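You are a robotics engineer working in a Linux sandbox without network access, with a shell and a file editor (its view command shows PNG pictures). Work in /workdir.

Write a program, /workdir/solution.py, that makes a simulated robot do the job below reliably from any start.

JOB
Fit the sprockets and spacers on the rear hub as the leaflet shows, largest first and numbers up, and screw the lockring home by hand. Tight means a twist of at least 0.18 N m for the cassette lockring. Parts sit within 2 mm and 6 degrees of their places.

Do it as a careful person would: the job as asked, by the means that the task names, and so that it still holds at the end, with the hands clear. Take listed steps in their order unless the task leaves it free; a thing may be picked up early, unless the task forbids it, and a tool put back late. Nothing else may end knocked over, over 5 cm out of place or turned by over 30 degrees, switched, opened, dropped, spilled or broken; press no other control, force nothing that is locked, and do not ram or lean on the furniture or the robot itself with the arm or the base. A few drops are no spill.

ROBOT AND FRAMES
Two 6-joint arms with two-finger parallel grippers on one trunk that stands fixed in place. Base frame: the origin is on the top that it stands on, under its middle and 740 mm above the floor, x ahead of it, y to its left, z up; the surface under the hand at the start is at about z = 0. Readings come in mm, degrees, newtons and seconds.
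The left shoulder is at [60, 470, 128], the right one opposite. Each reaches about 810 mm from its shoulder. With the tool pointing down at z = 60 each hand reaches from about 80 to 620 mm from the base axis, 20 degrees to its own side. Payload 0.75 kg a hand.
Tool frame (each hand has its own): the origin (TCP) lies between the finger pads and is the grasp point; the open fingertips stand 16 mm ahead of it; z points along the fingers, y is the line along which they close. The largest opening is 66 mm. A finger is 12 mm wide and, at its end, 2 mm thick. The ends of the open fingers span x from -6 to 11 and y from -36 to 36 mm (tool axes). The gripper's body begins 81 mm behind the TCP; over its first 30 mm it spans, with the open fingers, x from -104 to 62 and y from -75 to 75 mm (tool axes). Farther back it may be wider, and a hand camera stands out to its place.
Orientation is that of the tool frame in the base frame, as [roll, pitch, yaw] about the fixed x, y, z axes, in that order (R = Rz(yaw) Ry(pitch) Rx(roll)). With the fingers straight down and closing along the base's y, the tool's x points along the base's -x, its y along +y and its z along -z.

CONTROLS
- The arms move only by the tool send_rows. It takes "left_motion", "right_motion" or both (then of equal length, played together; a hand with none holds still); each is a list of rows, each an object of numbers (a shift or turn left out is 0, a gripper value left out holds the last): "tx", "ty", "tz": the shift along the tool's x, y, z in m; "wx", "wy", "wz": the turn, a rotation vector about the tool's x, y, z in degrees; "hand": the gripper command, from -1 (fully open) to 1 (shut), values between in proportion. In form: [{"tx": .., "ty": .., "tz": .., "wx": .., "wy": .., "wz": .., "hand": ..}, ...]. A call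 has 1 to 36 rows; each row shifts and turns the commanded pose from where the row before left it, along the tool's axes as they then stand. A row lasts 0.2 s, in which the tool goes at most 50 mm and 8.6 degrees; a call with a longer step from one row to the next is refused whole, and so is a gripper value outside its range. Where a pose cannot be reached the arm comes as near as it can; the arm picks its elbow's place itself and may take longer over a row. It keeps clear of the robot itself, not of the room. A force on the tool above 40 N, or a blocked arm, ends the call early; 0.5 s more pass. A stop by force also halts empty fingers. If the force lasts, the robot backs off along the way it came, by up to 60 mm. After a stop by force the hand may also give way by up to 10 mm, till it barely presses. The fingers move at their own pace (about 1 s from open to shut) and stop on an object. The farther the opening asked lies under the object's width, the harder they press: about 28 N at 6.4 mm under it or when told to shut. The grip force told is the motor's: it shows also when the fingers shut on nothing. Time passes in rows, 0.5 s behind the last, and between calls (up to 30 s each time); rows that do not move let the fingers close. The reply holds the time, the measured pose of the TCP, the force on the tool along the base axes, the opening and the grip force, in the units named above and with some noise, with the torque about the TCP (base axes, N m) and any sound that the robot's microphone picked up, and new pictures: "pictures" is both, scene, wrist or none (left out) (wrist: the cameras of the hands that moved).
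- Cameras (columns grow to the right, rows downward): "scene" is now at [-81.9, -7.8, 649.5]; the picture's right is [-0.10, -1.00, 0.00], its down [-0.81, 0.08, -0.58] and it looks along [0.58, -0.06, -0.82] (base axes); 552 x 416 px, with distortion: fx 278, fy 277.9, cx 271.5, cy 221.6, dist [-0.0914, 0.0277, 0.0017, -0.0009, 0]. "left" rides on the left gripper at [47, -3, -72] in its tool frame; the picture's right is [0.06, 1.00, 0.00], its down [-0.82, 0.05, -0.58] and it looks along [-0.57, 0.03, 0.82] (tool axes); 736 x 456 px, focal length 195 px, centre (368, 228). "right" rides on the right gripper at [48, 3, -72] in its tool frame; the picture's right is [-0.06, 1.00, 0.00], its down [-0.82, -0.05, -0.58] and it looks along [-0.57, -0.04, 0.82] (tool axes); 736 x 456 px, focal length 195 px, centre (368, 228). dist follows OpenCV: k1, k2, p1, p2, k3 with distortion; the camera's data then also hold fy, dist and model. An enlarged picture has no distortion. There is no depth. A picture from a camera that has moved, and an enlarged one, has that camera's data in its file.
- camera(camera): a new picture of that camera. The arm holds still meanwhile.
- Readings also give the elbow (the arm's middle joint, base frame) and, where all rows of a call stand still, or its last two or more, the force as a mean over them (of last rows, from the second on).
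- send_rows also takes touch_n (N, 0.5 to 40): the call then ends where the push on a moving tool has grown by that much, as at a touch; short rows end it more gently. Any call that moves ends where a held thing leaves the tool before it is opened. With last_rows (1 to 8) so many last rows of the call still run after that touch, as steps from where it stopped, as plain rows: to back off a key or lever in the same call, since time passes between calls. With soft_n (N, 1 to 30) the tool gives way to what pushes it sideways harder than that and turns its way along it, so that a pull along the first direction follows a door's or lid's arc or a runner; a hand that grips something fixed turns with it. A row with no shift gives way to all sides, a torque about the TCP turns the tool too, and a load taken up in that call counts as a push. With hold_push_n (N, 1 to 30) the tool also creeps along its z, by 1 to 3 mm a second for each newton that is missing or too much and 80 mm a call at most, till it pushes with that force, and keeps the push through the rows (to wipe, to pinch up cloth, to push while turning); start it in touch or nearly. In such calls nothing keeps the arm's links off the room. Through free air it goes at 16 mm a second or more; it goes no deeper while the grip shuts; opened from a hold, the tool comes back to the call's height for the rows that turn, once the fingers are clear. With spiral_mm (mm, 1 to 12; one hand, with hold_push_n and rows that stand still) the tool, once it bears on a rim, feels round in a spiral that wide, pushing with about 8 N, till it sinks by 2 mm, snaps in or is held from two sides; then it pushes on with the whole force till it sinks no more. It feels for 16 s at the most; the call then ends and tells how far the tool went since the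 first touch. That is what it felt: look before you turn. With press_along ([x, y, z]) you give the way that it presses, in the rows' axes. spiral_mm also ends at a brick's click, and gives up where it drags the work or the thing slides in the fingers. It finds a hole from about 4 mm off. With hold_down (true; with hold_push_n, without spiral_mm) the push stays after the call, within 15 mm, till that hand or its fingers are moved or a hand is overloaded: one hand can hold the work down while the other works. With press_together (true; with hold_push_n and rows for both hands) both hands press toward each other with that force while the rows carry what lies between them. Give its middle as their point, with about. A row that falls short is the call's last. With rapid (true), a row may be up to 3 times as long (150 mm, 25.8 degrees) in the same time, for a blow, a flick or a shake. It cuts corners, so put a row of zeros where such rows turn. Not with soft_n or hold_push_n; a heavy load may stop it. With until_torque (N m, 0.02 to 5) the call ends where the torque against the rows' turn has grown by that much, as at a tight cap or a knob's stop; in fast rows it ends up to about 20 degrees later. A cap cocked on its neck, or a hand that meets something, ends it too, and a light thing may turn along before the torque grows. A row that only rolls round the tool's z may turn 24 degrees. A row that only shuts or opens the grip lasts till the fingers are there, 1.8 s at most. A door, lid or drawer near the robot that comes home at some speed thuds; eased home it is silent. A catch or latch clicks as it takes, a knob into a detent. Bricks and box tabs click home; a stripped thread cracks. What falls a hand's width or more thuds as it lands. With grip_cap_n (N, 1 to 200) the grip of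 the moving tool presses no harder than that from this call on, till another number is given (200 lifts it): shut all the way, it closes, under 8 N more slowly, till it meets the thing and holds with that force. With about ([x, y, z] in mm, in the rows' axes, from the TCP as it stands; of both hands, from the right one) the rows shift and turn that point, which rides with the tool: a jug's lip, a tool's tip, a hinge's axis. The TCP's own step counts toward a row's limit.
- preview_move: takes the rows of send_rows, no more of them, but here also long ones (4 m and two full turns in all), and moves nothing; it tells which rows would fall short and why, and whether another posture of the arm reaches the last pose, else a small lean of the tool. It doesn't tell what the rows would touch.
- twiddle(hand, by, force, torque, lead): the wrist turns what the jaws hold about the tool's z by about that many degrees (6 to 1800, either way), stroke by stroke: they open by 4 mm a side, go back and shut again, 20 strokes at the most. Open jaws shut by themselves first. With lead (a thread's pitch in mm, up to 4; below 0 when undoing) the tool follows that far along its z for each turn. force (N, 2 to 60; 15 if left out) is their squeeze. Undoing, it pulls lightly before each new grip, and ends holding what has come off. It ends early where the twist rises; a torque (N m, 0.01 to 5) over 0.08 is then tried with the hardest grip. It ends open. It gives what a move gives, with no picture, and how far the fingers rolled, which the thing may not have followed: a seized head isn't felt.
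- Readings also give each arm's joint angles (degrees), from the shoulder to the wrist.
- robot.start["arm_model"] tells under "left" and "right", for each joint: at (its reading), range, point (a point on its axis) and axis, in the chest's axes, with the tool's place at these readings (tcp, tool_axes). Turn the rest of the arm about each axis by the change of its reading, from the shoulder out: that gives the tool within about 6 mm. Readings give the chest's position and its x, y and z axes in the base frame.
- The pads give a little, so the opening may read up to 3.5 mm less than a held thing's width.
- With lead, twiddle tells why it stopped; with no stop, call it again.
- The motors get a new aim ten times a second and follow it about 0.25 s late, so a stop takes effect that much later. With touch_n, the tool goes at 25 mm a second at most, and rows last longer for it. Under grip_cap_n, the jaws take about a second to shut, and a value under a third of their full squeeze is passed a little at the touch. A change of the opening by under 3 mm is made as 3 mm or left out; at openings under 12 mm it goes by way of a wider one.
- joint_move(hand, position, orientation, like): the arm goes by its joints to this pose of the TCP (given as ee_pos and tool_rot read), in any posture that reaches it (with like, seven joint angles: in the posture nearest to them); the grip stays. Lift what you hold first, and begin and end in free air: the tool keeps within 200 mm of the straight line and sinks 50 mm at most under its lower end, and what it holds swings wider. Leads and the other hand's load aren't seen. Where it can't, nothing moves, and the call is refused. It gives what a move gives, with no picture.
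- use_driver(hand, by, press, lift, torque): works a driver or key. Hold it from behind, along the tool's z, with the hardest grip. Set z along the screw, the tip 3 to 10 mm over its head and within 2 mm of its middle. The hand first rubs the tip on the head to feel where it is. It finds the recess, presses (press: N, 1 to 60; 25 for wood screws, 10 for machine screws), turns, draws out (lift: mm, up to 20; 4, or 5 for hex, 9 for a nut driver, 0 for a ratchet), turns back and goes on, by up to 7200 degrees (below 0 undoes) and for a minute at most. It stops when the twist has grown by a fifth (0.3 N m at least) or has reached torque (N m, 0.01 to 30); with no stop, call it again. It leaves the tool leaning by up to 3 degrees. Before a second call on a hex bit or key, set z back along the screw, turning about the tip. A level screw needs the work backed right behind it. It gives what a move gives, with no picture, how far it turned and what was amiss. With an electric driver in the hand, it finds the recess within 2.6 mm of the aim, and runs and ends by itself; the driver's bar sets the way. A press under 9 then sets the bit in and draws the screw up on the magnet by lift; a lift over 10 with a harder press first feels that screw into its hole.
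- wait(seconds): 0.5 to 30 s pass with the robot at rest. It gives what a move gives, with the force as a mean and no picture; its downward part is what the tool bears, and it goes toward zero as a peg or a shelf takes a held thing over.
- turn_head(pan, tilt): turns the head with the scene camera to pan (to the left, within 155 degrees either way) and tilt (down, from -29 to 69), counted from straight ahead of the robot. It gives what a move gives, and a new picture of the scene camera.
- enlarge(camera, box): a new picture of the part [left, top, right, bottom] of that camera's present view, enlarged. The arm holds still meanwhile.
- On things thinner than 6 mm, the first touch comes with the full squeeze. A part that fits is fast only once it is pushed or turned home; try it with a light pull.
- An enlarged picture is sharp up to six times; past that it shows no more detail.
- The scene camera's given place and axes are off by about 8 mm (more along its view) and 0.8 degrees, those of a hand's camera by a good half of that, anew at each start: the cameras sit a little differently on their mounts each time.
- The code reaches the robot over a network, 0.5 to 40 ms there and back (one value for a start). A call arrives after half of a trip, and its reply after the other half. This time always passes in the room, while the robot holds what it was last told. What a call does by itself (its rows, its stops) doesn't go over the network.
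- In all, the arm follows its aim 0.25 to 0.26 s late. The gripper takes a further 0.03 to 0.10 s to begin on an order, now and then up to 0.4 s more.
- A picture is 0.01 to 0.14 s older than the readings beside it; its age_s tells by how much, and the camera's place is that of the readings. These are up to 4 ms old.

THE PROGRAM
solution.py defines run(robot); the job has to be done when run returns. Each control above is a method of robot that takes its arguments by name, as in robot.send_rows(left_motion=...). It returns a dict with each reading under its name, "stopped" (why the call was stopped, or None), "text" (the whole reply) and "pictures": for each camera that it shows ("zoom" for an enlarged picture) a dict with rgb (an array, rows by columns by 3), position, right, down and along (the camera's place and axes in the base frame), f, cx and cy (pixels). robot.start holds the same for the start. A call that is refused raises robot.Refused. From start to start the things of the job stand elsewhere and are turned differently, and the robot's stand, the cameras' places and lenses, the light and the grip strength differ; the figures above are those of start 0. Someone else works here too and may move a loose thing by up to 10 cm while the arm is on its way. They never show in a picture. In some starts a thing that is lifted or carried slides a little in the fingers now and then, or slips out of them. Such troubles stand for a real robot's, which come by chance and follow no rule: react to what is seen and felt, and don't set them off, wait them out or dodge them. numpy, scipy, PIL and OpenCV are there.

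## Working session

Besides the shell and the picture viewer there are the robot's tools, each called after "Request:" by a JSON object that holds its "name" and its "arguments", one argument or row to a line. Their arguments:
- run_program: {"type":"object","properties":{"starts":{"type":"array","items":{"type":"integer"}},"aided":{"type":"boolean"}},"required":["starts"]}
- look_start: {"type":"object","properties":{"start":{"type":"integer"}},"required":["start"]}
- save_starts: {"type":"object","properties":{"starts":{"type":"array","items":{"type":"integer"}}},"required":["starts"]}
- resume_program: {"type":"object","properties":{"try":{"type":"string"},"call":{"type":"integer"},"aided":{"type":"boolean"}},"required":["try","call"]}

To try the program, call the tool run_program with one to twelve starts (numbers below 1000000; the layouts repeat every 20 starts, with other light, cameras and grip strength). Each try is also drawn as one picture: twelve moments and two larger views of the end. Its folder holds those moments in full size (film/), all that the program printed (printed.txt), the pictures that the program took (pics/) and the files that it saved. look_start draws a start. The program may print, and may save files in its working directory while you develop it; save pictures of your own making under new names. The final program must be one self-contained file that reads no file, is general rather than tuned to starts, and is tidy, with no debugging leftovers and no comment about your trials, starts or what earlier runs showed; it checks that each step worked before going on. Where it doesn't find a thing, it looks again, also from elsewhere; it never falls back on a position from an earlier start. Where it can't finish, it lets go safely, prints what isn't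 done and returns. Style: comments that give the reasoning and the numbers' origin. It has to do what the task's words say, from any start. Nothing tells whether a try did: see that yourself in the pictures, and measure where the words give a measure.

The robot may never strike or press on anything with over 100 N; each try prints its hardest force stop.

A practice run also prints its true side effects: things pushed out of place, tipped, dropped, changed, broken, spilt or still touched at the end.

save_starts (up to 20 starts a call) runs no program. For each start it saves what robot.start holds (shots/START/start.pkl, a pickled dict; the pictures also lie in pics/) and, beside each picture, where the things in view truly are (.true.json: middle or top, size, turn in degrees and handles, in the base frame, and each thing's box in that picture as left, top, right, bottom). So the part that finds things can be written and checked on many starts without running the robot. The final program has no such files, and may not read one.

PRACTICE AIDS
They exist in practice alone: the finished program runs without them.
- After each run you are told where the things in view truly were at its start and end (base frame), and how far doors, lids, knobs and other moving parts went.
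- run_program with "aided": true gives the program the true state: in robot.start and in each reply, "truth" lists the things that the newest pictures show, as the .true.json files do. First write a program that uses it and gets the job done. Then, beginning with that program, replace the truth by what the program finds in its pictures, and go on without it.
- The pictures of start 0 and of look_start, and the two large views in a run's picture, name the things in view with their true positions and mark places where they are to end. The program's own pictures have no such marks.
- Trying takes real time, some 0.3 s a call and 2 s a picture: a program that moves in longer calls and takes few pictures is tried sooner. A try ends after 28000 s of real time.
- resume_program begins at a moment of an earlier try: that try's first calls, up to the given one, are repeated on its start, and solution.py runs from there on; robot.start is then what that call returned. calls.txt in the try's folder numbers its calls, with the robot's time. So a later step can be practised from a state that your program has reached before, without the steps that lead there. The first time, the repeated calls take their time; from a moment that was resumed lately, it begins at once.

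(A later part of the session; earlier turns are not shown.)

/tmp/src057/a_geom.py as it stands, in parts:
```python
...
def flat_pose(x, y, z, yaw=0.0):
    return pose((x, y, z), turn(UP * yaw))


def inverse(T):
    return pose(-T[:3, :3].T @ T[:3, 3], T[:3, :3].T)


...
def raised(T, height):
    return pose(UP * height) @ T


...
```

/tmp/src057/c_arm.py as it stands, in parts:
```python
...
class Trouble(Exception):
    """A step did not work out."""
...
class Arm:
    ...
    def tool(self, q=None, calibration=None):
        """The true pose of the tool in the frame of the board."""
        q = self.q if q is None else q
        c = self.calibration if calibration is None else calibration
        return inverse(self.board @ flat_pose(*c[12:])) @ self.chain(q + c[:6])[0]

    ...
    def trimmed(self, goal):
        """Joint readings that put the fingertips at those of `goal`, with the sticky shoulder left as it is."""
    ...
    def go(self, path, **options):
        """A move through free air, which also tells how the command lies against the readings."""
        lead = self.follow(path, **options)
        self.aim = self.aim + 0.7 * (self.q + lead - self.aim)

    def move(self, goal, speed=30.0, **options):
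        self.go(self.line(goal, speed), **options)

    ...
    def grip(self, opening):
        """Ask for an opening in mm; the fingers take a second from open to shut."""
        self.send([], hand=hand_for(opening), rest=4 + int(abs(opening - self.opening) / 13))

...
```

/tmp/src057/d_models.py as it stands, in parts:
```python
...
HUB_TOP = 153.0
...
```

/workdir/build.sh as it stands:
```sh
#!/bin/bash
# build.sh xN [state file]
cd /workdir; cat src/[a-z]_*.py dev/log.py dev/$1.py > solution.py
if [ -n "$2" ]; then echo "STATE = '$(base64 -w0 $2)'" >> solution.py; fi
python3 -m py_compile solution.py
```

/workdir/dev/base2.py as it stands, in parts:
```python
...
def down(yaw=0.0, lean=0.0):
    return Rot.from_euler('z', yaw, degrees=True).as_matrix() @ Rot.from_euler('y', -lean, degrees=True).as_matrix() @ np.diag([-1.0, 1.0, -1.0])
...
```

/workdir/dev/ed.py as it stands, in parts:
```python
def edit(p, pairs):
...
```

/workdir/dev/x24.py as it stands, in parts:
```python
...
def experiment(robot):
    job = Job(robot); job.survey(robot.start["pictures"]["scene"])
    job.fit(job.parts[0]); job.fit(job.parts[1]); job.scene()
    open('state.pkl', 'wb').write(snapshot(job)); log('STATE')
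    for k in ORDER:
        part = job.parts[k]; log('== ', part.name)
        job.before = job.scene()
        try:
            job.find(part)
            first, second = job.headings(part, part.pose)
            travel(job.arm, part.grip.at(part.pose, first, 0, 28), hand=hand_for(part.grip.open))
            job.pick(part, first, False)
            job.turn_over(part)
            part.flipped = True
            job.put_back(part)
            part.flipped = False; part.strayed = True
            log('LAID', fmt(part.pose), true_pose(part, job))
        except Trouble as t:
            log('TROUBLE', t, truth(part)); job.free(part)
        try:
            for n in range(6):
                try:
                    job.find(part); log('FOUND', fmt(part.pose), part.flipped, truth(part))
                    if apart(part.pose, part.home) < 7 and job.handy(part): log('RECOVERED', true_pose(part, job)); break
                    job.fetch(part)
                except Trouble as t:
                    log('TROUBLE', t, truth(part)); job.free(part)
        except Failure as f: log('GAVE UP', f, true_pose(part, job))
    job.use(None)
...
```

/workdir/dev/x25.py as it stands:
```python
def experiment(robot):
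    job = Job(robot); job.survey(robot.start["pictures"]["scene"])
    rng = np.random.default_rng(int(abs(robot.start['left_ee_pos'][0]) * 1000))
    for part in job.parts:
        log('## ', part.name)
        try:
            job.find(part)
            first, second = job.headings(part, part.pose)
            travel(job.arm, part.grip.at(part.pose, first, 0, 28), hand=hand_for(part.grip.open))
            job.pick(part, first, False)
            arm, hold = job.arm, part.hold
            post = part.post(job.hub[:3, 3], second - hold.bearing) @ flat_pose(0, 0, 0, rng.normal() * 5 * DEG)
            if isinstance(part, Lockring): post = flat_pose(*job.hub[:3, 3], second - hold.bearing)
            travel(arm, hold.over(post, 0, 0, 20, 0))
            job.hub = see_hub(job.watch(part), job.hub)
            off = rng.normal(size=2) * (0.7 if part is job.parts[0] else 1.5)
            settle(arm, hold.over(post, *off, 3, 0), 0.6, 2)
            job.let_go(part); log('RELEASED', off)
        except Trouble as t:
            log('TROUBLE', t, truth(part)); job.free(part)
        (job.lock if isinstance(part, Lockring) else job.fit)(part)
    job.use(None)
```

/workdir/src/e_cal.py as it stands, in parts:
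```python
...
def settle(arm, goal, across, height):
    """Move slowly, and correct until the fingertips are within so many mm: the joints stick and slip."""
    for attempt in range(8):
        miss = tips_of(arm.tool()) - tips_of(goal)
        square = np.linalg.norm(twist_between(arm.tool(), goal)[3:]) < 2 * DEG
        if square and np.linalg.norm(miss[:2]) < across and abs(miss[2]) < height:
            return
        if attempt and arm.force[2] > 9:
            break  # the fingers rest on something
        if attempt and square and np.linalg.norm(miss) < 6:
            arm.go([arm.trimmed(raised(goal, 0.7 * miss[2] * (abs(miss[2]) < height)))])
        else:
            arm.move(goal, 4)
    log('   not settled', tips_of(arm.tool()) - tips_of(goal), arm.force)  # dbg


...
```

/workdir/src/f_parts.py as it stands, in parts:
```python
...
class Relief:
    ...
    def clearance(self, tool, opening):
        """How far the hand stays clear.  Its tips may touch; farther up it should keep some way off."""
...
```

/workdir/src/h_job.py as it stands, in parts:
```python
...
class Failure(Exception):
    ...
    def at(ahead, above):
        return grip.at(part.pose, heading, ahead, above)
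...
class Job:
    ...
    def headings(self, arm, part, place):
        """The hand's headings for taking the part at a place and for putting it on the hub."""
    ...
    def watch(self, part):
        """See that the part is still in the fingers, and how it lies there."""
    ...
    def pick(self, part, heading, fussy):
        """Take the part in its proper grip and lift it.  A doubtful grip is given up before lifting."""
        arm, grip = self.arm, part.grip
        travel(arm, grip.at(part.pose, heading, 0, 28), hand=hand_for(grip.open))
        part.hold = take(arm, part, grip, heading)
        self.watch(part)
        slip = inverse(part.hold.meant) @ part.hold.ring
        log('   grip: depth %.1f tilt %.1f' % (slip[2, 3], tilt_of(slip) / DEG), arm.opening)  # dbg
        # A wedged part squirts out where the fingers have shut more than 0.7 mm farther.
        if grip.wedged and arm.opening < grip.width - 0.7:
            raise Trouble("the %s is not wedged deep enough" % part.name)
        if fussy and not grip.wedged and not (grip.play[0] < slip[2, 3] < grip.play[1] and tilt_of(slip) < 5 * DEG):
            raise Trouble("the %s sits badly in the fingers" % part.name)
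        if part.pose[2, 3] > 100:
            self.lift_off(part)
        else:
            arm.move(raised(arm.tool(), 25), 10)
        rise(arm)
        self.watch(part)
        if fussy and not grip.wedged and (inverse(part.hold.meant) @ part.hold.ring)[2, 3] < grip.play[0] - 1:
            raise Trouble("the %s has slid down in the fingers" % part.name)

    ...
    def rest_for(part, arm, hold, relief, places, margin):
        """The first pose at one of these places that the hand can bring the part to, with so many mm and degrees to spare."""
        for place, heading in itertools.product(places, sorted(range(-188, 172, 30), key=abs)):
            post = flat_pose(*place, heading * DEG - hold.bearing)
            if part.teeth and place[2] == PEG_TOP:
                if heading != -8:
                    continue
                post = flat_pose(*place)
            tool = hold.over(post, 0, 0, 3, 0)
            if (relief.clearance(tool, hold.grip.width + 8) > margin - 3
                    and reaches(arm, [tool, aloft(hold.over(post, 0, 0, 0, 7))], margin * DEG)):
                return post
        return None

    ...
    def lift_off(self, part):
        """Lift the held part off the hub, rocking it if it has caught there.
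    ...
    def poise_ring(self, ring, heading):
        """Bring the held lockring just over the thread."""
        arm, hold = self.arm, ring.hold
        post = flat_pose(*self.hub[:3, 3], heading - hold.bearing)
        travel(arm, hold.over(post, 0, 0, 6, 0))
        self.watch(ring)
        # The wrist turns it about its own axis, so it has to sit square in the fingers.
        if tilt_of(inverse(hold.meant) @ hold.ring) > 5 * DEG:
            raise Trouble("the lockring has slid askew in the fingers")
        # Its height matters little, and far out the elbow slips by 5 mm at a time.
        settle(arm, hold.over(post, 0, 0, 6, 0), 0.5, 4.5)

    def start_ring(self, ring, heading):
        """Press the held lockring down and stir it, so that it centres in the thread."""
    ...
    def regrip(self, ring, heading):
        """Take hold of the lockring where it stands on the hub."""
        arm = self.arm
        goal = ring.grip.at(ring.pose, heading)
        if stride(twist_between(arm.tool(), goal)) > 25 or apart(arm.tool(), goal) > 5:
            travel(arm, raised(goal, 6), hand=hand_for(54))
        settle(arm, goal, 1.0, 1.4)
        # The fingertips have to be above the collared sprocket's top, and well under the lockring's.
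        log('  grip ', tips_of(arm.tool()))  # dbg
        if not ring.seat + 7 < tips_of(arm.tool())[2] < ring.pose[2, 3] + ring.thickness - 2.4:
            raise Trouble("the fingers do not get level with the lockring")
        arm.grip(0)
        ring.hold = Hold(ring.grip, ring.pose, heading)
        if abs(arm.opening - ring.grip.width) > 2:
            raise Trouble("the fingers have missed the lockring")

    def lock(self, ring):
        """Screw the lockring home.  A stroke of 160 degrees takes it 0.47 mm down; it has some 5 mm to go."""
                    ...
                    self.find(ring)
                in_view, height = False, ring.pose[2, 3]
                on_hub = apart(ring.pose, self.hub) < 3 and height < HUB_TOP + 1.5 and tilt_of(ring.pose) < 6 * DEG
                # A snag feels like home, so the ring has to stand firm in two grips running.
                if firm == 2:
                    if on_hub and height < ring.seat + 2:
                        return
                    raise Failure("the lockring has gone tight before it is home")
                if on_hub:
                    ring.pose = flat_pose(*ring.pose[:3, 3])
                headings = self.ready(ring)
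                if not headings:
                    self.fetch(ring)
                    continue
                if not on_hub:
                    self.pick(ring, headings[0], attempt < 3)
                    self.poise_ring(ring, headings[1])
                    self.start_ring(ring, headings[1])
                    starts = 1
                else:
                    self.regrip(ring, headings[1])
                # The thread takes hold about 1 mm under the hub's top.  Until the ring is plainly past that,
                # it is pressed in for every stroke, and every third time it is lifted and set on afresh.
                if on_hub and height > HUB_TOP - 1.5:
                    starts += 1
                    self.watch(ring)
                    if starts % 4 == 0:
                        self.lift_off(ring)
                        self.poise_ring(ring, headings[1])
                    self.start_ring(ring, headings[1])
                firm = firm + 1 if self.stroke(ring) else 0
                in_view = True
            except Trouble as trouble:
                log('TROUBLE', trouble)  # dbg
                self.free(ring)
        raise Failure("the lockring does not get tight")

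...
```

```bash
cd /workdir && cat > /tmp/e.py <<'EOF'
exec(open('/workdir/dev/ed.py').read())
edit('e_cal.py', [("""            arm.go([arm.trimmed(raised(goal, 0.7 * miss[2] * (abs(miss[2]) < height)))])
""", """            # A height that is good enough is mostly left alone, or the elbow hunts up and down.
            arm.go([arm.trimmed(raised(goal, 0.7 * miss[2]) if abs(miss[2]) < height else goal)])
""")])
edit('h_job.py', [
("relief.clearance(tool, hold.grip.width + 8)", "relief.clearance(tool, hold.grip.open)"),
('''            self.lift_off(part)
        arm.move(grip.at(part.pose, heading, 0, 25), 10)
        self.watch(part)
''', '''            self.lift_off(part)
        else:
            arm.move(grip.at(part.pose, heading, 0, 25), 10)
            self.watch(part)
'''),
(('''                if not on_hub:
                    self.pick(ring''', '''                firm = firm + 1 if self.stroke'''), '''                if on_hub:
                    self.regrip(ring, headings[1])
                else:
                    self.pick(ring, headings[0], attempt < 3)
                    self.poise_ring(ring, headings[1])
                # The thread takes hold about 1 mm under the hub's top.  Until the ring is plainly past that,
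                # it is pressed in for every stroke; after three in vain it is lifted and set on afresh.
                if not on_hub or height > HUB_TOP - 1.5:
                    starts = starts + 1 if on_hub else 1
                    if starts > 3:
                        starts = 1
                        self.lift_off(ring)
                        self.poise_ring(ring, headings[1])
                    self.start_ring(ring, headings[1])
'''),
('''            raise Trouble("the fingers have missed the lockring")
''', '''            raise Trouble("the fingers have missed the lockring")
        ring.hold.ring = inverse(arm.tool()) @ ring.pose
'''),
])
EOF
python3 /tmp/e.py && sed -i 's/job.headings(part, part.pose)/job.headings(job.arm, part, part.pose)/; /travel(job.arm, part.grip.at(part.pose, first, 0, 28)/d; s/job.handy(part)/job.ready(part)/' dev/x24.py dev/x25.py && sed -n '/def stroke/,/def see_ring/p' src/h_job.py; ./build.sh none; cat dev/none.py
```

```text
    def stroke(self, ring):
        """Turn the held lockring clockwise as far as it goes, let go and turn back.  True if it stood firm."""
        arm, firm = self.arm, False
        start, width = arm.q[5], arm.opening
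        if arm.roll(-160, 5, until_torque=0.15):
            log('  stop   ', '%.0f' % ((arm.q[5] - start) / DEG), arm.force, arm.reply['left_moment'], arm.opening)  # dbg
            self.check_grip(width)
            self.unsnag(width, start - 155 * DEG)
            firm = self.strain(width, start - 155 * DEG)
        log('  turned ', '%.0f' % ((arm.q[5] - start) / DEG), arm.force, arm.reply['left_moment'], arm.opening)  # dbg
        ring.pose, ring.hold = flat_pose(*(arm.tool() @ ring.hold.ring)[:3, 3]), None
        arm.relax()
        arm.grip(54)
        if tips_of(arm.tool())[2] < HUB_TOP:
            arm.move(raised(arm.tool(), 6), 10)
        arm.roll((start - arm.aim[5]) / DEG, 20)
        return firm

    def regrip(self, ring, heading):
        """Take hold of the lockring where it stands on the hub."""
        arm = self.arm
        goal = ring.grip.at(ring.pose, heading)
        if stride(twist_between(arm.tool(), goal)) > 25 or apart(arm.tool(), goal) > 5:
            travel(arm, raised(goal, 6), hand=hand_for(54))
        settle(arm, goal, 1.0, 1.4)
        # The fingertips have to be above the collared sprocket's top, and well under the lockring's.
        log('  grip ', tips_of(arm.tool()))  # dbg
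        if not ring.seat + 7 < tips_of(arm.tool())[2] < ring.pose[2, 3] + ring.thickness - 2.4:
            raise Trouble("the fingers do not get level with the lockring")
        arm.grip(0)
        ring.hold = Hold(ring.grip, ring.pose, heading)
        if abs(arm.opening - ring.grip.width) > 2:
            raise Trouble("the fingers have missed the lockring")
        ring.hold.ring = inverse(arm.tool()) @ ring.pose

    def lock(self, ring):
        """Screw the lockring home.  A stroke of 160 degrees takes it 0.47 mm down; it has some 5 mm to go."""
        self.before, firm, starts, in_view = None, 0, 0, False
        for attempt in range(60):
            log('== ' if attempt == 0 else '-- ', ring.name, truth(ring))  # dbg
            try:
                self.before = self.before or self.scene()
                if not (in_view and self.see_ring(ring)):
                    self.find(ring)
                in_view, height = False, ring.pose[2, 3]
                on_hub = apart(ring.pose, self.hub) < 3 and height < HUB_TOP + 1.5 and tilt_of(ring.pose) < 6 * DEG
                # A snag feels like home, so the ring has to stand firm in two grips running.
                if firm == 2:
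                    if on_hub and height < ring.seat + 2:
                        return
                    raise Failure("the lockring has gone tight before it is home")
                if on_hub:
                    ring.pose = flat_pose(*ring.pose[:3, 3])
                headings = self.ready(ring)
                if not headings:
                    self.fetch(ring)
                    continue
                if on_hub:
                    self.regrip(ring, headings[1])
                else:
                    self.pick(ring, headings[0], attempt < 3)
                    self.poise_ring(ring, headings[1])
                # The thread takes hold about 1 mm under the hub's top.  Until the ring is plainly past that,
                # it is pressed in for every stroke; after three in vain it is lifted and set on afresh.
                if not on_hub or height > HUB_TOP - 1.5:
                    starts = starts + 1 if on_hub else 1
                    if starts > 3:
                        starts = 1
                        self.lift_off(ring)
                        self.poise_ring(ring, headings[1])
                    self.start_ring(ring, headings[1])
                firm = firm + 1 if self.stroke(ring) else 0
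                in_view = True
            except Trouble as trouble:
                log('TROUBLE', trouble)  # dbg
                self.free(ring)
        raise Failure("the lockring does not get tight")

    def see_ring(self, ring):
def experiment(robot): whole(robot)
```

```bash
cd /workdir && cat > /tmp/e.py <<'EOF'
exec(open('/workdir/dev/ed.py').read())
edit('h_job.py', [
('''        ring.hold.ring = inverse(arm.tool()) @ ring.pose
''', ''),
('''        post = flat_pose(*self.hub[:3, 3], heading - hold.bearing)
        height = hold''', '''        post = flat_pose(*self.hub[:3, 3], heading - hold.bearing)
        self.watch(ring)
        height = hold'''),
])
EOF
python3 /tmp/e.py && ./build.sh none
```

```text
(no output)
```

Request:
{"name": "run_program", "arguments": {
  "starts": [80,86,75,95,96,100,106,116],
  "aided": true
}}

```text
start 80: the program ran to its end; ended at 868 s after 500 calls; force stops 0; side effects: none; picture: runs/058_start80/film.png
truly, at the start (base frame, mm): sprocket cluster middle [385.0, 195.0, 54.0], turned -90.0 degrees; spacer ring middle [260.0, 245.0, 50.0], turned -90.0 degrees; seventeen-tooth sprocket middle [400.0, -195.0, 49.0], turned -90.0 degrees; spacer ring middle [260.0, 177.0, 50.0], turned -90.0 degrees; fifteen-tooth sprocket middle [275.0, -95.0, 49.0], turned -90.0 degrees; spacer ring middle [260.0, 109.0, 50.0], turned -90.0 degrees; thirteen-tooth sprocket middle [395.0, -90.0, 49.0], turned -90.0 degrees; collared sprocket middle [275.0, -190.0, 51.0], turned -90.0 degrees; cassette lockring middle [258.0, 20.0, 37.0], turned -90.0 degrees; rear hub middle [370.0, 20.0, 92.0], turned -90.0 degrees; cassette work board middle [340.0, 20.0, 26.0], turned -90.0 degrees; cassette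 leaflet middle [609.0, 77.0, 133.0], turned -84.0 degrees
truly, at the end (base frame, mm): sprocket cluster middle [370.0, 22.0, 128.0], turned -91.0 degrees; spacer ring middle [369.0, 22.0, 145.0], turned -106.0 degrees; seventeen-tooth sprocket middle [369.0, 22.0, 138.0], turned -91.0 degrees; spacer ring middle [369.0, 22.0, 140.0], turned -106.0 degrees; fifteen-tooth sprocket middle [369.0, 22.0, 143.0], turned -91.0 degrees; spacer ring middle [370.0, 22.0, 135.0], turned -105.0 degrees; thirteen-tooth sprocket middle [369.0, 22.0, 148.0], turned -91.0 degrees; collared sprocket middle [369.0, 22.0, 151.0], turned -91.0 degrees; cassette lockring middle [370.0, 22.0, 155.0], turned 109.0 degrees; rear hub middle [370.0, 22.0, 92.0], turned -90.0 degrees; cassette work board middle [340.0, 21.0, 26.0], turned -90.0 degrees; cassette leaflet middle [609.0, 77.0, 133.0], turned -84.0 degrees
500 DONE

start 86: the program ran to its end; ended at 682 s after 387 calls; force stops 0; side effects: none; picture: runs/058_start86/film.png
truly, at the start (base frame, mm): sprocket cluster middle [385.0, 245.0, 54.0], turned -90.0 degrees; spacer ring middle [260.0, 295.0, 50.0], turned -90.0 degrees; seventeen-tooth sprocket middle [400.0, -145.0, 49.0], turned -90.0 degrees; spacer ring middle [260.0, 227.0, 50.0], turned -90.0 degrees; fifteen-tooth sprocket middle [275.0, -45.0, 49.0], turned -90.0 degrees; spacer ring middle [260.0, 159.0, 50.0], turned -90.0 degrees; thirteen-tooth sprocket middle [395.0, -40.0, 49.0], turned -90.0 degrees; collared sprocket middle [275.0, -140.0, 51.0], turned -90.0 degrees; cassette lockring middle [258.0, 70.0, 37.0], turned -90.0 degrees; rear hub middle [370.0, 70.0, 92.0], turned -90.0 degrees; cassette work board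 middle [340.0, 70.0, 26.0], turned -90.0 degrees; cassette leaflet middle [639.0, 178.0, 133.0], turned -91.0 degrees
truly, at the end (base frame, mm): sprocket cluster middle [370.0, 71.0, 128.0], turned -91.0 degrees; seventeen-tooth sprocket middle [370.0, 71.0, 138.0], turned -91.0 degrees; spacer ring middle [369.0, 71.0, 140.0], turned -103.0 degrees; fifteen-tooth sprocket middle [369.0, 71.0, 143.0], turned -92.0 degrees; spacer ring middle [369.0, 71.0, 135.0], turned -103.0 degrees; thirteen-tooth sprocket middle [370.0, 71.0, 148.0], turned -92.0 degrees; collared sprocket middle [370.0, 71.0, 151.0], turned -92.0 degrees; cassette lockring middle [370.0, 71.0, 155.0], turned 113.0 degrees; rear hub middle [370.0, 71.0, 92.0], turned -91.0 degrees; cassette work board middle [340.0, 70.0, 26.0], turned -90.0 degrees; cassette leaflet middle [639.0, 178.0, 133.0], turned -91.0 degrees
387 DONE

start 75: the program ran to its end; ended at 738 s after 427 calls; force stops 0; side effects: none; picture: runs/058_start75/film.png
truly, at the start (base frame, mm): sprocket cluster middle [385.0, 195.0, 54.0], turned -90.0 degrees; spacer ring middle [260.0, 245.0, 50.0], turned -90.0 degrees; seventeen-tooth sprocket middle [400.0, -195.0, 49.0], turned -90.0 degrees; spacer ring middle [260.0, 177.0, 50.0], turned -90.0 degrees; fifteen-tooth sprocket middle [275.0, -95.0, 49.0], turned -90.0 degrees; spacer ring middle [260.0, 109.0, 50.0], turned -90.0 degrees; thirteen-tooth sprocket middle [395.0, -90.0, 49.0], turned -90.0 degrees; collared sprocket middle [275.0, -190.0, 51.0], turned -90.0 degrees; cassette lockring middle [258.0, 20.0, 37.0], turned -90.0 degrees; rear hub middle [370.0, 20.0, 92.0], turned -90.0 degrees; cassette work board middle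 [340.0, 20.0, 26.0], turned -90.0 degrees; cassette leaflet middle [658.0, -58.0, 133.0], turned -92.0 degrees
truly, at the end (base frame, mm): sprocket cluster middle [370.0, 21.0, 128.0], turned -91.0 degrees; spacer ring middle [370.0, 21.0, 145.0], turned -102.0 degrees; seventeen-tooth sprocket middle [370.0, 21.0, 138.0], turned -90.0 degrees; spacer ring middle [370.0, 21.0, 140.0], turned -105.0 degrees; fifteen-tooth sprocket middle [370.0, 21.0, 143.0], turned -90.0 degrees; spacer ring middle [370.0, 21.0, 135.0], turned -105.0 degrees; thirteen-tooth sprocket middle [370.0, 21.0, 148.0], turned -91.0 degrees; collared sprocket middle [370.0, 21.0, 151.0], turned -91.0 degrees; cassette lockring middle [370.0, 21.0, 155.0], turned 111.0 degrees; rear hub middle [370.0, 21.0, 92.0], turned -90.0 degrees; cassette work board middle [340.0, 21.0, 26.0], turned -90.0 degrees
427 DONE

start 95: the program ran to its end; ended at 976 s after 542 calls; force stops 0; side effects: none; picture: runs/058_start95/film.png
truly, at the start (base frame, mm): sprocket cluster middle [385.0, 195.0, 54.0], turned -90.0 degrees; spacer ring middle [260.0, 245.0, 50.0], turned -90.0 degrees; seventeen-tooth sprocket middle [400.0, -195.0, 49.0], turned -90.0 degrees; spacer ring middle [260.0, 177.0, 50.0], turned -90.0 degrees; fifteen-tooth sprocket middle [275.0, -95.0, 49.0], turned -90.0 degrees; spacer ring middle [260.0, 109.0, 50.0], turned -90.0 degrees; thirteen-tooth sprocket middle [395.0, -90.0, 49.0], turned -90.0 degrees; collared sprocket middle [275.0, -190.0, 51.0], turned -90.0 degrees; cassette lockring middle [258.0, 20.0, 37.0], turned -90.0 degrees; rear hub middle [370.0, 20.0, 92.0], turned -90.0 degrees; cassette work board middle [340.0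, 20.0, 26.0], turned -90.0 degrees; cassette leaflet middle [658.0, -58.0, 133.0], turned -92.0 degrees
truly, at the end (base frame, mm): sprocket cluster middle [370.0, 22.0, 128.0], turned -92.0 degrees; spacer ring middle [370.0, 21.0, 145.0], turned -105.0 degrees; seventeen-tooth sprocket middle [370.0, 21.0, 138.0], turned -91.0 degrees; spacer ring middle [370.0, 21.0, 140.0], turned -104.0 degrees; fifteen-tooth sprocket middle [370.0, 22.0, 143.0], turned -91.0 degrees; spacer ring middle [370.0, 21.0, 135.0], turned -105.0 degrees; thirteen-tooth sprocket middle [370.0, 21.0, 148.0], turned -92.0 degrees; collared sprocket middle [370.0, 22.0, 151.0], turned -91.0 degrees; cassette lockring middle [370.0, 21.0, 155.0], turned 113.0 degrees; rear hub middle [370.0, 21.0, 92.0], turned -91.0 degrees; cassette work board middle [340.0, 21.0, 26.0], turned -90.0 degrees
542 DONE

start 96: the program ran to its end; ended at 701 s after 404 calls; force stops 0; side effects: none; picture: runs/058_start96/film.png
truly, at the start (base frame, mm): sprocket cluster middle [385.0, 195.0, 54.0], turned -90.0 degrees; spacer ring middle [260.0, 245.0, 50.0], turned -90.0 degrees; seventeen-tooth sprocket middle [400.0, -195.0, 49.0], turned -90.0 degrees; spacer ring middle [260.0, 177.0, 50.0], turned -90.0 degrees; fifteen-tooth sprocket middle [275.0, -95.0, 49.0], turned -90.0 degrees; spacer ring middle [260.0, 109.0, 50.0], turned -90.0 degrees; thirteen-tooth sprocket middle [395.0, -90.0, 49.0], turned -90.0 degrees; collared sprocket middle [275.0, -190.0, 51.0], turned -90.0 degrees; cassette lockring middle [258.0, 20.0, 37.0], turned -90.0 degrees; rear hub middle [370.0, 20.0, 92.0], turned -90.0 degrees; cassette work board middle [340.0, 20.0,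 26.0], turned -90.0 degrees; cassette leaflet middle [609.0, 47.0, 133.0], turned -85.0 degrees
truly, at the end (base frame, mm): sprocket cluster middle [370.0, 21.0, 128.0], turned -92.0 degrees; spacer ring middle [370.0, 20.0, 145.0], turned -106.0 degrees; seventeen-tooth sprocket middle [370.0, 21.0, 138.0], turned -92.0 degrees; spacer ring middle [370.0, 20.0, 140.0], turned -102.0 degrees; fifteen-tooth sprocket middle [370.0, 20.0, 143.0], turned -91.0 degrees; spacer ring middle [370.0, 21.0, 135.0], turned -103.0 degrees; thirteen-tooth sprocket middle [370.0, 21.0, 148.0], turned -92.0 degrees; collared sprocket middle [370.0, 21.0, 151.0], turned -92.0 degrees; cassette lockring middle [370.0, 20.0, 155.0], turned 112.0 degrees; rear hub middle [370.0, 20.0, 92.0], turned -91.0 degrees; cassette work board middle [340.0, 20.0, 26.0], turned -90.0 degrees; cassette leaflet middle [609.0, 47.0, 133.0], turned -85.0 degrees
404 DONE

start 100: the program ran to its end; ended at 909 s after 507 calls; force stops 0; side effects: none; picture: runs/058_start100/film.png
truly, at the start (base frame, mm): sprocket cluster middle [385.0, 195.0, 54.0], turned -90.0 degrees; spacer ring middle [260.0, 245.0, 50.0], turned -90.0 degrees; seventeen-tooth sprocket middle [400.0, -195.0, 49.0], turned -90.0 degrees; spacer ring middle [260.0, 177.0, 50.0], turned -90.0 degrees; fifteen-tooth sprocket middle [275.0, -95.0, 49.0], turned -90.0 degrees; spacer ring middle [260.0, 109.0, 50.0], turned -90.0 degrees; thirteen-tooth sprocket middle [395.0, -90.0, 49.0], turned -90.0 degrees; collared sprocket middle [275.0, -190.0, 51.0], turned -90.0 degrees; cassette lockring middle [258.0, 20.0, 37.0], turned -90.0 degrees; rear hub middle [370.0, 20.0, 92.0], turned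 -90.0 degrees; cassette work board middle [340.0, 20.0, 26.0], turned -90.0 degrees; cassette leaflet middle [609.0, 77.0, 133.0], turned -84.0 degrees
truly, at the end (base frame, mm): sprocket cluster middle [370.0, 21.0, 128.0], turned -91.0 degrees; spacer ring middle [371.0, 21.0, 145.0], turned -101.0 degrees; seventeen-tooth sprocket middle [371.0, 21.0, 138.0], turned -91.0 degrees; spacer ring middle [371.0, 21.0, 140.0], turned -107.0 degrees; fifteen-tooth sprocket middle [371.0, 21.0, 143.0], turned -91.0 degrees; spacer ring middle [370.0, 21.0, 135.0], turned -101.0 degrees; thirteen-tooth sprocket middle [371.0, 21.0, 148.0], turned -91.0 degrees; collared sprocket middle [371.0, 21.0, 151.0], turned -91.0 degrees; cassette lockring middle [370.0, 21.0, 155.0], turned 112.0 degrees; rear hub middle [370.0, 21.0, 92.0], turned -91.0 degrees; cassette work board middle [340.0, 21.0, 26.0], turned -90.0 degrees; cassette leaflet middle [609.0, 77.0, 133.0], turned -84.0 degrees
507 DONE

start 106: the program ran to its end; ended at 1048 s after 601 calls; force stops 0; side effects: none; picture: runs/058_start106/film.png
truly, at the start (base frame, mm): sprocket cluster middle [385.0, 245.0, 54.0], turned -90.0 degrees; spacer ring middle [260.0, 295.0, 50.0], turned -90.0 degrees; seventeen-tooth sprocket middle [400.0, -145.0, 49.0], turned -90.0 degrees; spacer ring middle [260.0, 227.0, 50.0], turned -90.0 degrees; fifteen-tooth sprocket middle [275.0, -45.0, 49.0], turned -90.0 degrees; spacer ring middle [260.0, 159.0, 50.0], turned -90.0 degrees; thirteen-tooth sprocket middle [395.0, -40.0, 49.0], turned -90.0 degrees; collared sprocket middle [275.0, -140.0, 51.0], turned -90.0 degrees; cassette lockring middle [258.0, 70.0, 37.0], turned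 -90.0 degrees; rear hub middle [370.0, 70.0, 92.0], turned -90.0 degrees; cassette work board middle [340.0, 70.0, 26.0], turned -90.0 degrees; cassette leaflet middle [639.0, 177.0, 133.0], turned -91.0 degrees
truly, at the end (base frame, mm): sprocket cluster middle [370.0, 71.0, 128.0], turned -91.0 degrees; seventeen-tooth sprocket middle [370.0, 71.0, 138.0], turned -92.0 degrees; spacer ring middle [370.0, 71.0, 140.0], turned -101.0 degrees; fifteen-tooth sprocket middle [370.0, 71.0, 143.0], turned -92.0 degrees; spacer ring middle [370.0, 71.0, 135.0], turned -101.0 degrees; thirteen-tooth sprocket middle [370.0, 71.0, 148.0], turned -92.0 degrees; collared sprocket middle [370.0, 71.0, 151.0], turned -92.0 degrees; cassette lockring middle [370.0, 71.0, 154.0], turned 112.0 degrees; rear hub middle [370.0, 71.0, 92.0], turned -91.0 degrees; cassette work board middle [340.0, 70.0, 26.0], turned -90.0 degrees; cassette leaflet middle [639.0, 177.0, 133.0], turned -91.0 degrees
601 DONE

start 116: the program ran to its end; ended at 762 s after 442 calls; force stops 0; side effects: none; picture: runs/058_start116/film.png
truly, at the start (base frame, mm): sprocket cluster middle [385.0, 195.0, 54.0], turned -90.0 degrees; spacer ring middle [260.0, 245.0, 50.0], turned -90.0 degrees; seventeen-tooth sprocket middle [400.0, -195.0, 49.0], turned -90.0 degrees; spacer ring middle [260.0, 177.0, 50.0], turned -90.0 degrees; fifteen-tooth sprocket middle [275.0, -95.0, 49.0], turned -90.0 degrees; spacer ring middle [260.0, 109.0, 50.0], turned -90.0 degrees; thirteen-tooth sprocket middle [395.0, -90.0, 49.0], turned -90.0 degrees; collared sprocket middle [275.0, -190.0, 51.0], turned -90.0 degrees; cassette lockring middle [258.0, 20.0, 37.0], turned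 -90.0 degrees; rear hub middle [370.0, 20.0, 92.0], turned -90.0 degrees; cassette work board middle [340.0, 20.0, 26.0], turned -90.0 degrees; cassette leaflet middle [609.0, 48.0, 133.0], turned -85.0 degrees
truly, at the end (base frame, mm): sprocket cluster middle [370.0, 21.0, 128.0], turned -90.0 degrees; seventeen-tooth sprocket middle [370.0, 21.0, 138.0], turned -91.0 degrees; spacer ring middle [370.0, 21.0, 140.0], turned -104.0 degrees; fifteen-tooth sprocket middle [370.0, 21.0, 143.0], turned -91.0 degrees; spacer ring middle [370.0, 21.0, 135.0], turned -105.0 degrees; thirteen-tooth sprocket middle [370.0, 21.0, 148.0], turned -91.0 degrees; collared sprocket middle [370.0, 21.0, 151.0], turned -91.0 degrees; cassette lockring middle [370.0, 21.0, 154.0], turned 108.0 degrees; rear hub middle [370.0, 21.0, 92.0], turned -91.0 degrees; cassette work board middle [340.0, 20.0, 26.0], turned -90.0 degrees; cassette leaflet middle [609.0, 48.0, 133.0], turned -85.0 degrees
442 DONE
```

```bash
cd /workdir && for d in runs/058_start*; do f=$d/lines.txt; echo "## $(basename $d)"; egrep "TROUBLE|free:|pressed home|stray grip|FAILED|t180" $f | cut -c1-150; egrep " tight | stop  | passed" $f | tail -8 | cut -c1-130; done
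```

```text
## 058_start100
215 TROUBLE the right arm was stopped: stopped in row 8 (right hand): the held thing left the tool; the commanded pose is now the measured one
225   stray grip right [-3.81 21.87 15.07 | 0.0 177.0 180.0] heading 195 merit 0.9 True
280 TROUBLE the 13-tooth sprocket does not go on
479   tight  -7 [0.17, 0.13, 0.3] [ 4.3 -5.1  3.1] 37.5
480   tight  -11 [0.11, 0.13, 0.32] [ 3.5 -6.   3.6] 37.5
481   tight  -14 [-0.3, -0.13, 0.33] [-7.7 11.4 -1.3] 37.5
491   stop    -3 [-0.6  1.3 -0.1] [-0.17, -0.01, -0.42] 37.8
497   passed 4 stopped in row 4 (left hand): the torque grew by the amount asked; the commanded pose is now the measured one [  7.
498   tight  3 [0.26, 0.19, 0.37] [  7.4 -11.    8.1] 37.5
499   tight  -1 [0.2, 0.13, 0.38] [ 2.9 -6.2  4. ] 37.5
500   tight  -5 [-0.16, -0.09, 0.46] [-3.   2.1 -0.2] 37.5
## 058_start106
169 TROUBLE the 15-tooth sprocket sits badly in the fingers
186 TROUBLE the 15-tooth sprocket sits badly in the fingers
290 TROUBLE the collared sprocket sits badly in the fingers
303 TROUBLE the collared sprocket sits badly in the fingers
319 TROUBLE the collared sprocket sits badly in the fingers
353 TROUBLE the collared sprocket does not go on
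396 TROUBLE the collared sprocket does not go on
420   stray grip right [-3.81 19.87 16.07 | 0.0 177.0 180.0] heading 105 merit 1.0 True
580   tight  -33 [-0.19, -0.16, 0.32] [-4.1  4.2 -0.4] 37.7
581   tight  -37 [-0.15, -0.2, 0.3] [-5.9  5.2  0.1] 37.7
587   stop    -3 [ 4.5 -4.   5.4] [0.09, 0.14, -0.33] 37.7
590   passed 3 stopped in row 4 (left hand): the torque grew by the amount asked; the commanded pose is now the measured one [ 2.9
591   tight  2 [-0.21, -0.2, 0.25] [-5.3  7.1 -0.4] 37.7
592   tight  -2 [-0.24, -0.2, 0.3] [-6.1  5.2  0.6] 37.7
593   tight  -6 [0.25, 0.07, 0.34] [ 2.7 -4.9  4.6] 37.7
594   tight  -10 [0.07, 0.15, 0.39] [ 3.  -4.7  5.9] 37.7
## 058_start116
339 TROUBLE the fingers do not get level with the lockring
366 TROUBLE the left arm was stopped: stopped in row 3 (left hand): the held thing left the tool; the commanded pose is now the measured one
368   free: the left arm cannot reach that far
403 TROUBLE the left arm was stopped: stopped in row 3 (left hand): the held thing left the tool; the commanded pose is now the measured one
405   free: the left arm cannot reach that far
418 TROUBLE the left arm was stopped: stopped in row 3 (left hand): the held thing left the tool; the commanded pose is now the measured one
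420   free: the left arm cannot reach that far
398   stop    -4 [ 5.9 -5.9  3.6] [0.06, 0.09, -0.32] 37.6
413   stop    -2 [ 2.1 -2.6  0.8] [0.0, 0.08, -0.32] 37.6
426   stop    -3 [-2.   4.1 -0.1] [-0.25, -0.08, -0.28] 38.0
431   passed 1 stopped in row 4 (left hand): the torque grew by the amount asked; the commanded pose is now the measured one [ 5.1
432   tight  0 [-0.22, -0.18, 0.27] [-5.8  7.3  0.5] 37.6
433   tight  -3 [0.17, 0.15, 0.3] [ 5.  -8.9  5. ] 37.6
434   tight  -7 [0.13, 0.16, 0.31] [ 6.1 -9.3  6.1] 38.0
435   tight  -11 [0.08, 0.03, 0.39] [ 0.  -0.4 -0.8] 38.0
## 058_start75
398   tight  -17 [-0.1, -0.15, 0.27] [-0.3  1.1 -0.6] 37.7
399   tight  -20 [0.25, 0.19, 0.31] [ 5.  -8.4  6.1] 37.7
400   tight  -24 [-0.09, -0.17, 0.43] [-6.4  7.4 -1.6] 37.7
411   stop    -3 [-6.5 11.  -2.3] [-0.35, -0.2, -0.33] 37.7
417   passed 3 stopped in row 5 (left hand): the torque grew by the amount asked; the commanded pose is now the measured one [-7.1
418   tight  3 [0.25, 0.2, 0.34] [ 5.5 -9.2  8. ] 37.5
419   tight  -1 [-0.27, -0.22, 0.46] [-6.1  7.9 -0.7] 37.5
420   tight  -5 [0.39, 0.24, 0.42] [ 4.7 -8.4  8.8] 37.7
## 058_start80
238 TROUBLE the 13-tooth sprocket does not go on
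239   free: the 13-tooth sprocket cannot be set down
240   free: the 13-tooth sprocket cannot be set down
247   stray grip right [-3.09 -21.87 16.94 | 0.0 147.0 0.0] heading 45 merit 0.9 True
475   tight  -15 [-0.23, -0.08, 0.27] [-3.   5.3 -0.6] 37.8
476   tight  -19 [-0.22, -0.17, 0.39] [-6.7  8.7 -2.3] 37.8
477   tight  -23 [-0.3, -0.18, 0.42] [-7.5 10.1 -1.6] 37.4
485   stop    -3 [  8.6 -11.1   8.9] [0.32, 0.25, -0.44] 37.4
490   passed 5 stopped in row 4 (left hand): the torque grew by the amount asked; the commanded pose is now the measured one [  8.
491   tight  3 [-0.3, -0.22, 0.35] [-6.7  9.7 -0.8] 37.4
492   tight  -0 [0.4, 0.15, 0.41] [  5.4 -10.5   8.9] 37.4
493   tight  -4 [-0.37, -0.2, 0.42] [-4.1  5.8  0.3] 37.4
## 058_start86
358   tight  -16 [-0.16, -0.13, 0.33] [-6.6  6.3  0.9] 37.4
359   tight  -20 [-0.2, -0.12, 0.41] [-5.7  5.6  0.4] 37.4
360   tight  -23 [-0.01, -0.04, 0.39] [-2.1  1.1 -0.2] 37.4
371   stop    -3 [-3.2  5.6  0.1] [-0.2, -0.23, -0.35] 37.4
377   passed 3 stopped in row 4 (left hand): the torque grew by the amount asked; the commanded pose is now the measured one [-3.1
378   tight  2 [0.27, 0.09, 0.3] [-1.  -0.7  0.3] 37.4
379   tight  -2 [0.13, 0.09, 0.34] [ 5.8 -8.7  7. ] 37.4
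380   tight  -6 [-0.32, -0.16, 0.37] [-3.4  3.1 -0.6] 37.4
## 058_start95
123 TROUBLE the 17-tooth sprocket sticks in the fingers
318   stray grip right [-8.62 -19.87 14.34 | 0.0 147.0 180.0] heading 210 merit 0.3 True
369 TROUBLE the collared sprocket does not go on
518   tight  -14 [0.24, 0.07, 0.29] [  6.3 -10.9   7. ] 37.6
519   tight  -17 [-0.06, -0.09, 0.33] [-2.7  3.5 -2.7] 37.6
520   tight  -21 [-0.07, -0.04, 0.43] [-3.2  3.3 -2.5] 37.6
526   stop    -3 [ 3.2 -2.6  2.3] [-0.01, 0.08, -0.42] 37.7
532   passed 4 stopped in row 4 (left hand): the torque grew by the amount asked; the commanded pose is now the measured one [-0.3
533   tight  3 [0.13, 0.1, 0.31] [ 2.7 -4.9  3.6] 37.6
534   tight  -1 [0.15, 0.09, 0.37] [ 3.8 -5.9  5.1] 37.6
535   tight  -5 [-0.3, -0.18, 0.43] [-4.2  5.6  0.8] 37.6
## 058_start96
377   tight  -15 [0.0, -0.13, 0.3] [-2.8  2.   0. ] 37.4
378   tight  -18 [-0.24, 0.02, 0.32] [-3.2  6.8 -0.2] 37.4
387   stop    -2 [  7.7 -11.3   9. ] [0.18, 0.15, -0.29] 37.8
392   passed 3 stopped in row 4 (left hand): the torque grew by the amount asked; the commanded pose is now the measured one [ 8.2
393   tight  1 [-0.17, -0.18, 0.25] [-3.4  4.  -2.7] 37.4
394   tight  -2 [-0.09, -0.15, 0.38] [-2.3  2.1 -1.8] 37.8
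395   tight  -6 [0.03, 0.12, 0.36] [ 4.2 -7.3  3.2] 37.8
396   tight  -9 [-0.07, 0.04, 0.41] [-3.6  3.8  0.5] 37.8
```

```bash
cd /workdir && cat src/b_vision.py; grep -n "dbg" src/*.py | grep -v "^\S*\s*\(log\|note\|ROBOT\)" | head
```

```text
# ---------------------------------------------------------------------------
# Pictures and edge fitting
# ---------------------------------------------------------------------------

def blueness(rgb):
    return 4 * (rgb[..., 2] - rgb[..., 0]) / (rgb.sum(-1) + 40)


def woodiness(rgb):
    return (rgb[..., 0] - rgb[..., 2] + 0.3 * rgb[..., 1]) / 130


def redness(rgb):
    return 3 * (rgb[..., 0] - rgb[..., 1]) / (rgb.sum(-1) + 40)


def greyness(rgb):
    return -4 * np.ptp(rgb, axis=-1) / (rgb.sum(-1) + 40)


def goldness(rgb):
    return 1.5 * (rgb[..., 0] + rgb[..., 1] - 2 * rgb[..., 2]) / (rgb.sum(-1) + 40)


class Edges:
    """Points on a thing's edges, in its own frame.

    `along` is the edge's direction, with the thing on its left as seen from the
    camera.  `tint` is a colour measure that is higher on the thing than beside
    it, or None where that depends on the background.  `wall` is how far the
    side goes down from the edge: where the side shows, its foot is the outline.
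    """

    def __init__(self, points, along, tint=None, wall=0.0):
        self.points = np.array(points, float)
        self.along = along / np.linalg.norm(along, axis=1, keepdims=True)
        self.tint, self.wall = tint, wall

    def outline(self, eye):
        """The points that make the outline for a camera at `eye`."""
        if not self.wall:
            return self.points
        shows = np.sum(np.cross(self.along, UP) * (eye - self.points), 1) > 0
        return self.points - np.outer(shows, UP * self.wall)


def circle(radius, z, count, centre=(0, 0), hole=False, **looks):
    angle = np.arange(count) * 2 * np.pi / count
    along = np.c_[-np.sin(angle), np.cos(angle), 0 * angle]
    return Edges(np.c_[polar(radius, angle) + centre, z + 0 * angle], -along if hole else along, **looks)


def polygon(corners, z, step, margin, **looks):
    """The sides of a counter-clockwise polygon, short of its corners by `margin`."""
    corners = np.c_[corners, np.full(len(corners), z)]
    points, along = [], []
    for a, b in zip(corners, np.roll(corners, -1, 0)):
        length = np.linalg.norm(b - a)
        for t in np.linspace(margin, length - margin, max(2, round(length / step))):
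            points.append(a + (b - a) * t / length)
            along.append(b - a)
    return Edges(points, np.array(along), **looks)


def rectangle(x, y):
    return np.array([(-x, -y), (x, -y), (x, y), (-x, y)])


def merged(edges):
    return Edges(np.vstack([e.points for e in edges]), np.vstack([e.along for e in edges]),
                 edges[0].tint, edges[0].wall)


class View:
    """A picture, with the pose of its camera in the frame of the board."""

    def __init__(self, picture, camera):
        self.rgb = np.asarray(picture["rgb"], np.float32)
        self.camera, self.focal = camera, picture["f"]
        self.centre = np.array([picture["cx"], picture["cy"]]) - 0.5
        self.size = np.array(self.rgb.shape[1::-1])
        self.hidden = np.zeros(self.rgb.shape[:2], np.float32)
        self.blurred = {}

    def pixels(self, in_camera):
        return self.centre + self.focal * in_camera[..., :2] / np.maximum(in_camera[..., 2:], 1.0)

    def project(self, points):
        return self.pixels(apply(inverse(self.camera), points))

    def scale(self, point):
        """Pixels per mm at a point."""
        return self.focal / max(apply(inverse(self.camera), point)[2], 20.0)

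    @staticmethod
    def sample(image, pixels):
        flat = pixels.reshape(-1, 2).astype(np.float32)
        rows = np.vstack([flat, np.zeros((-len(flat) % 4096, 2), np.float32)]).reshape(-1, 4096, 2)
        values = cv2.remap(image, rows, None, cv2.INTER_LINEAR, borderMode=cv2.BORDER_REPLICATE)
        return values.reshape(-1, *image.shape[2:])[:len(flat)].reshape(pixels.shape[:-1] + image.shape[2:])

    def colour(self, pixels, blur=0.8):
        if blur not in self.blurred:
            self.blurred[blur] = cv2.GaussianBlur(self.rgb, (0, 0), blur)
        return self.sample(self.blurred[blur], pixels)

    def shows(self, pixels, margin=2.0):
        inside = np.all((pixels > margin) & (pixels < self.size - 1 - margin), -1)
        return inside & (self.sample(self.hidden, pixels) < 0.01)

    def hide(self, corners):
        """Leave out what lies behind the convex body with these corners."""
        hull = cv2.convexHull(np.clip(self.project(corners), -9000, 9000).astype(np.int32))
        cv2.fillConvexPoly(self.hidden, hull, 1.0)

    def trace(self, points, along, poses):
        """Pixels and outward normals of edge points, for one pose or a stack of them."""
        T = inverse(self.camera) @ poses
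        axes = np.swapaxes(T[..., :3, :3], -1, -2)
        in_camera = points @ axes + T[..., None, :3, 3]
        pixels = self.pixels(in_camera)
        way = self.pixels(in_camera + 0.01 * along @ axes) - pixels
        normals = way[..., ::-1] * [-1, 1] / (np.linalg.norm(way, axis=-1, keepdims=True) + 1e-12)
        return pixels, normals, self.shows(pixels) & (in_camera[..., 2] > 15)

    def match(self, edges, T, reach):
        """For each edge point, the likeliest colour step within `reach` pixels across it."""
        points = edges.outline(apply(inverse(T), self.camera[:3, 3]))
        pixels, normals, visible = self.trace(points, edges.along, T)
        points, pixels, normals = points[visible], pixels[visible], normals[visible]
        if not len(points):
            return points, pixels, normals, 0
        across = np.arange(-np.ceil(reach) - 1, np.ceil(reach) + 1.1, 0.5)
        line = pixels[:, None] + across[:, None] * normals[:, None]
        colours = self.colour(line)
        step = np.linalg.norm(colours[:, 2:] - colours[:, :-2], axis=2)
        before, here, after = step[:, :-2], step[:, 1:-1], step[:, 2:]
        peak = (here >= before) & (here >= after) & (here > 4) & self.shows(line[:, 2:-2])
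        merit = np.sqrt(here)
        if edges.tint:
            tint = edges.tint(colours)
            merit = np.sqrt(np.clip(tint[:, :-4] - tint[:, 4:], 0, None))
            peak &= merit > 0.2
        merit = peak * merit * np.exp(-0.5 * (across[2:-2] / reach) ** 2)
        best = np.arange(len(points)), merit.argmax(1)
        curve = np.minimum(before[best] - 2 * here[best] + after[best], -1e-6)
        shift = across[best[1] + 2] + 0.25 * (before[best] - after[best]) / curve
        found = peak[best]
        return points[found], (pixels + shift[:, None] * normals)[found], normals[found], len(points)

    def score(self, shape, poses, slack):
        """How well each of many poses puts the shape on colour steps, give or take `slack` pixels."""
        total = 0.0
        for edges in shape:
            points = edges.outline(apply(inverse(poses[len(poses) // 2]), self.camera[:3, 3]))
            pixels, normals, visible = self.trace(points, edges.along, poses)
            blur = round(max(1.0, slack / 2))
            inner, outer = (self.colour(pixels + side * slack * normals, blur) for side in (-1, 1))
            if edges.tint:
                step = edges.tint(inner) - edges.tint(outer)
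            else:
                step = np.linalg.norm(inner - outer, axis=-1) / 150
            total = total + np.sum(visible * np.clip(step, -0.1, 0.5), -1)
        return total


class Fit:
    """The pose at which a shape's edges meet those in the pictures.

    `sights` pairs views with shapes (lists of Edges), `doubt` is the spread of
    the guess and `reaches` the narrowing search, in mm.  `share` is the part of
    the visible points that found their edge, `weight` the information matrix.
    """

    def __init__(self, sights, guess, doubt, reaches, start=None):
        T = guess if start is None else start
        for reach in reaches:
            matches, self.visible = [], 0
            for view, shape in sights:
                span = np.clip(reach * view.scale(T[:3, 3]), 2.0, 40.0)
                for edges in shape:
                    *match, visible = view.match(edges, T, span)
                    matches.append((view, max(0.4, 0.2 * span), *match))
                    self.visible += visible
            for _ in range(4):
                self.weight, self.found = np.zeros((6, 6)), 0
                pull = twist_between(guess, T) / doubt ** 2
                for view, noise, points, pixels, normals in matches:
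                    to_camera = inverse(view.camera) @ T
                    seen = apply(to_camera, points)
                    miss = np.sum((view.pixels(seen) - pixels) * normals, 1)
                    slope = np.c_[normals, -np.sum(normals * seen[:, :2], 1) / seen[:, 2]]
                    slope = (slope * view.focal / seen[:, 2:]) @ to_camera[:3, :3]
                    slope = np.c_[slope, np.cross(points, slope)]
                    # Neighbouring points err alike, so each counts as no better than a pixel.
                    trust = 1 / (1 + (miss / noise) ** 2) ** 2 / max(1.0, noise) ** 2
                    self.weight += slope.T @ (slope * trust[:, None])
                    pull += slope.T @ (miss * trust)
                    self.found += np.sum(np.abs(miss) < 0.8)
                T = nudged(T, -np.linalg.solve(self.weight + np.diag(doubt ** -2.0), pull))
        self.pose = T
        self.share = self.found / max(self.visible, 1)
        values, vectors = np.linalg.eigh(self.weight)
        self.root = np.sqrt(np.maximum(values, 0))[:, None] * vectors.T
```

```bash
cd /workdir && ls -l --time-style=full-iso solution.py runs/058_start*/lines.txt runs/058_start*/film.png | awk '{print $6, substr($7,1,8), $9}' | sort
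```

```text
1970-01-01 00:00:00 runs/058_start100/film.png
1970-01-01 00:00:00 runs/058_start106/film.png
1970-01-01 00:00:00 runs/058_start116/film.png
1970-01-01 00:00:00 runs/058_start75/film.png
1970-01-01 00:00:00 runs/058_start80/film.png
1970-01-01 00:00:00 runs/058_start86/film.png
1970-01-01 00:00:00 runs/058_start95/film.png
1970-01-01 00:00:00 runs/058_start96/film.png
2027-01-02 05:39:30 solution.py
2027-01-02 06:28:44 runs/058_start86/lines.txt
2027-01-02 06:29:35 runs/058_start75/lines.txt
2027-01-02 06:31:00 runs/058_start96/lines.txt
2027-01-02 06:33:15 runs/058_start116/lines.txt
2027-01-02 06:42:55 runs/058_start95/lines.txt
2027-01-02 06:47:19 runs/058_start80/lines.txt
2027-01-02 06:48:27 runs/058_start100/lines.txt
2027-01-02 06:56:08 runs/058_start106/lines.txt
```

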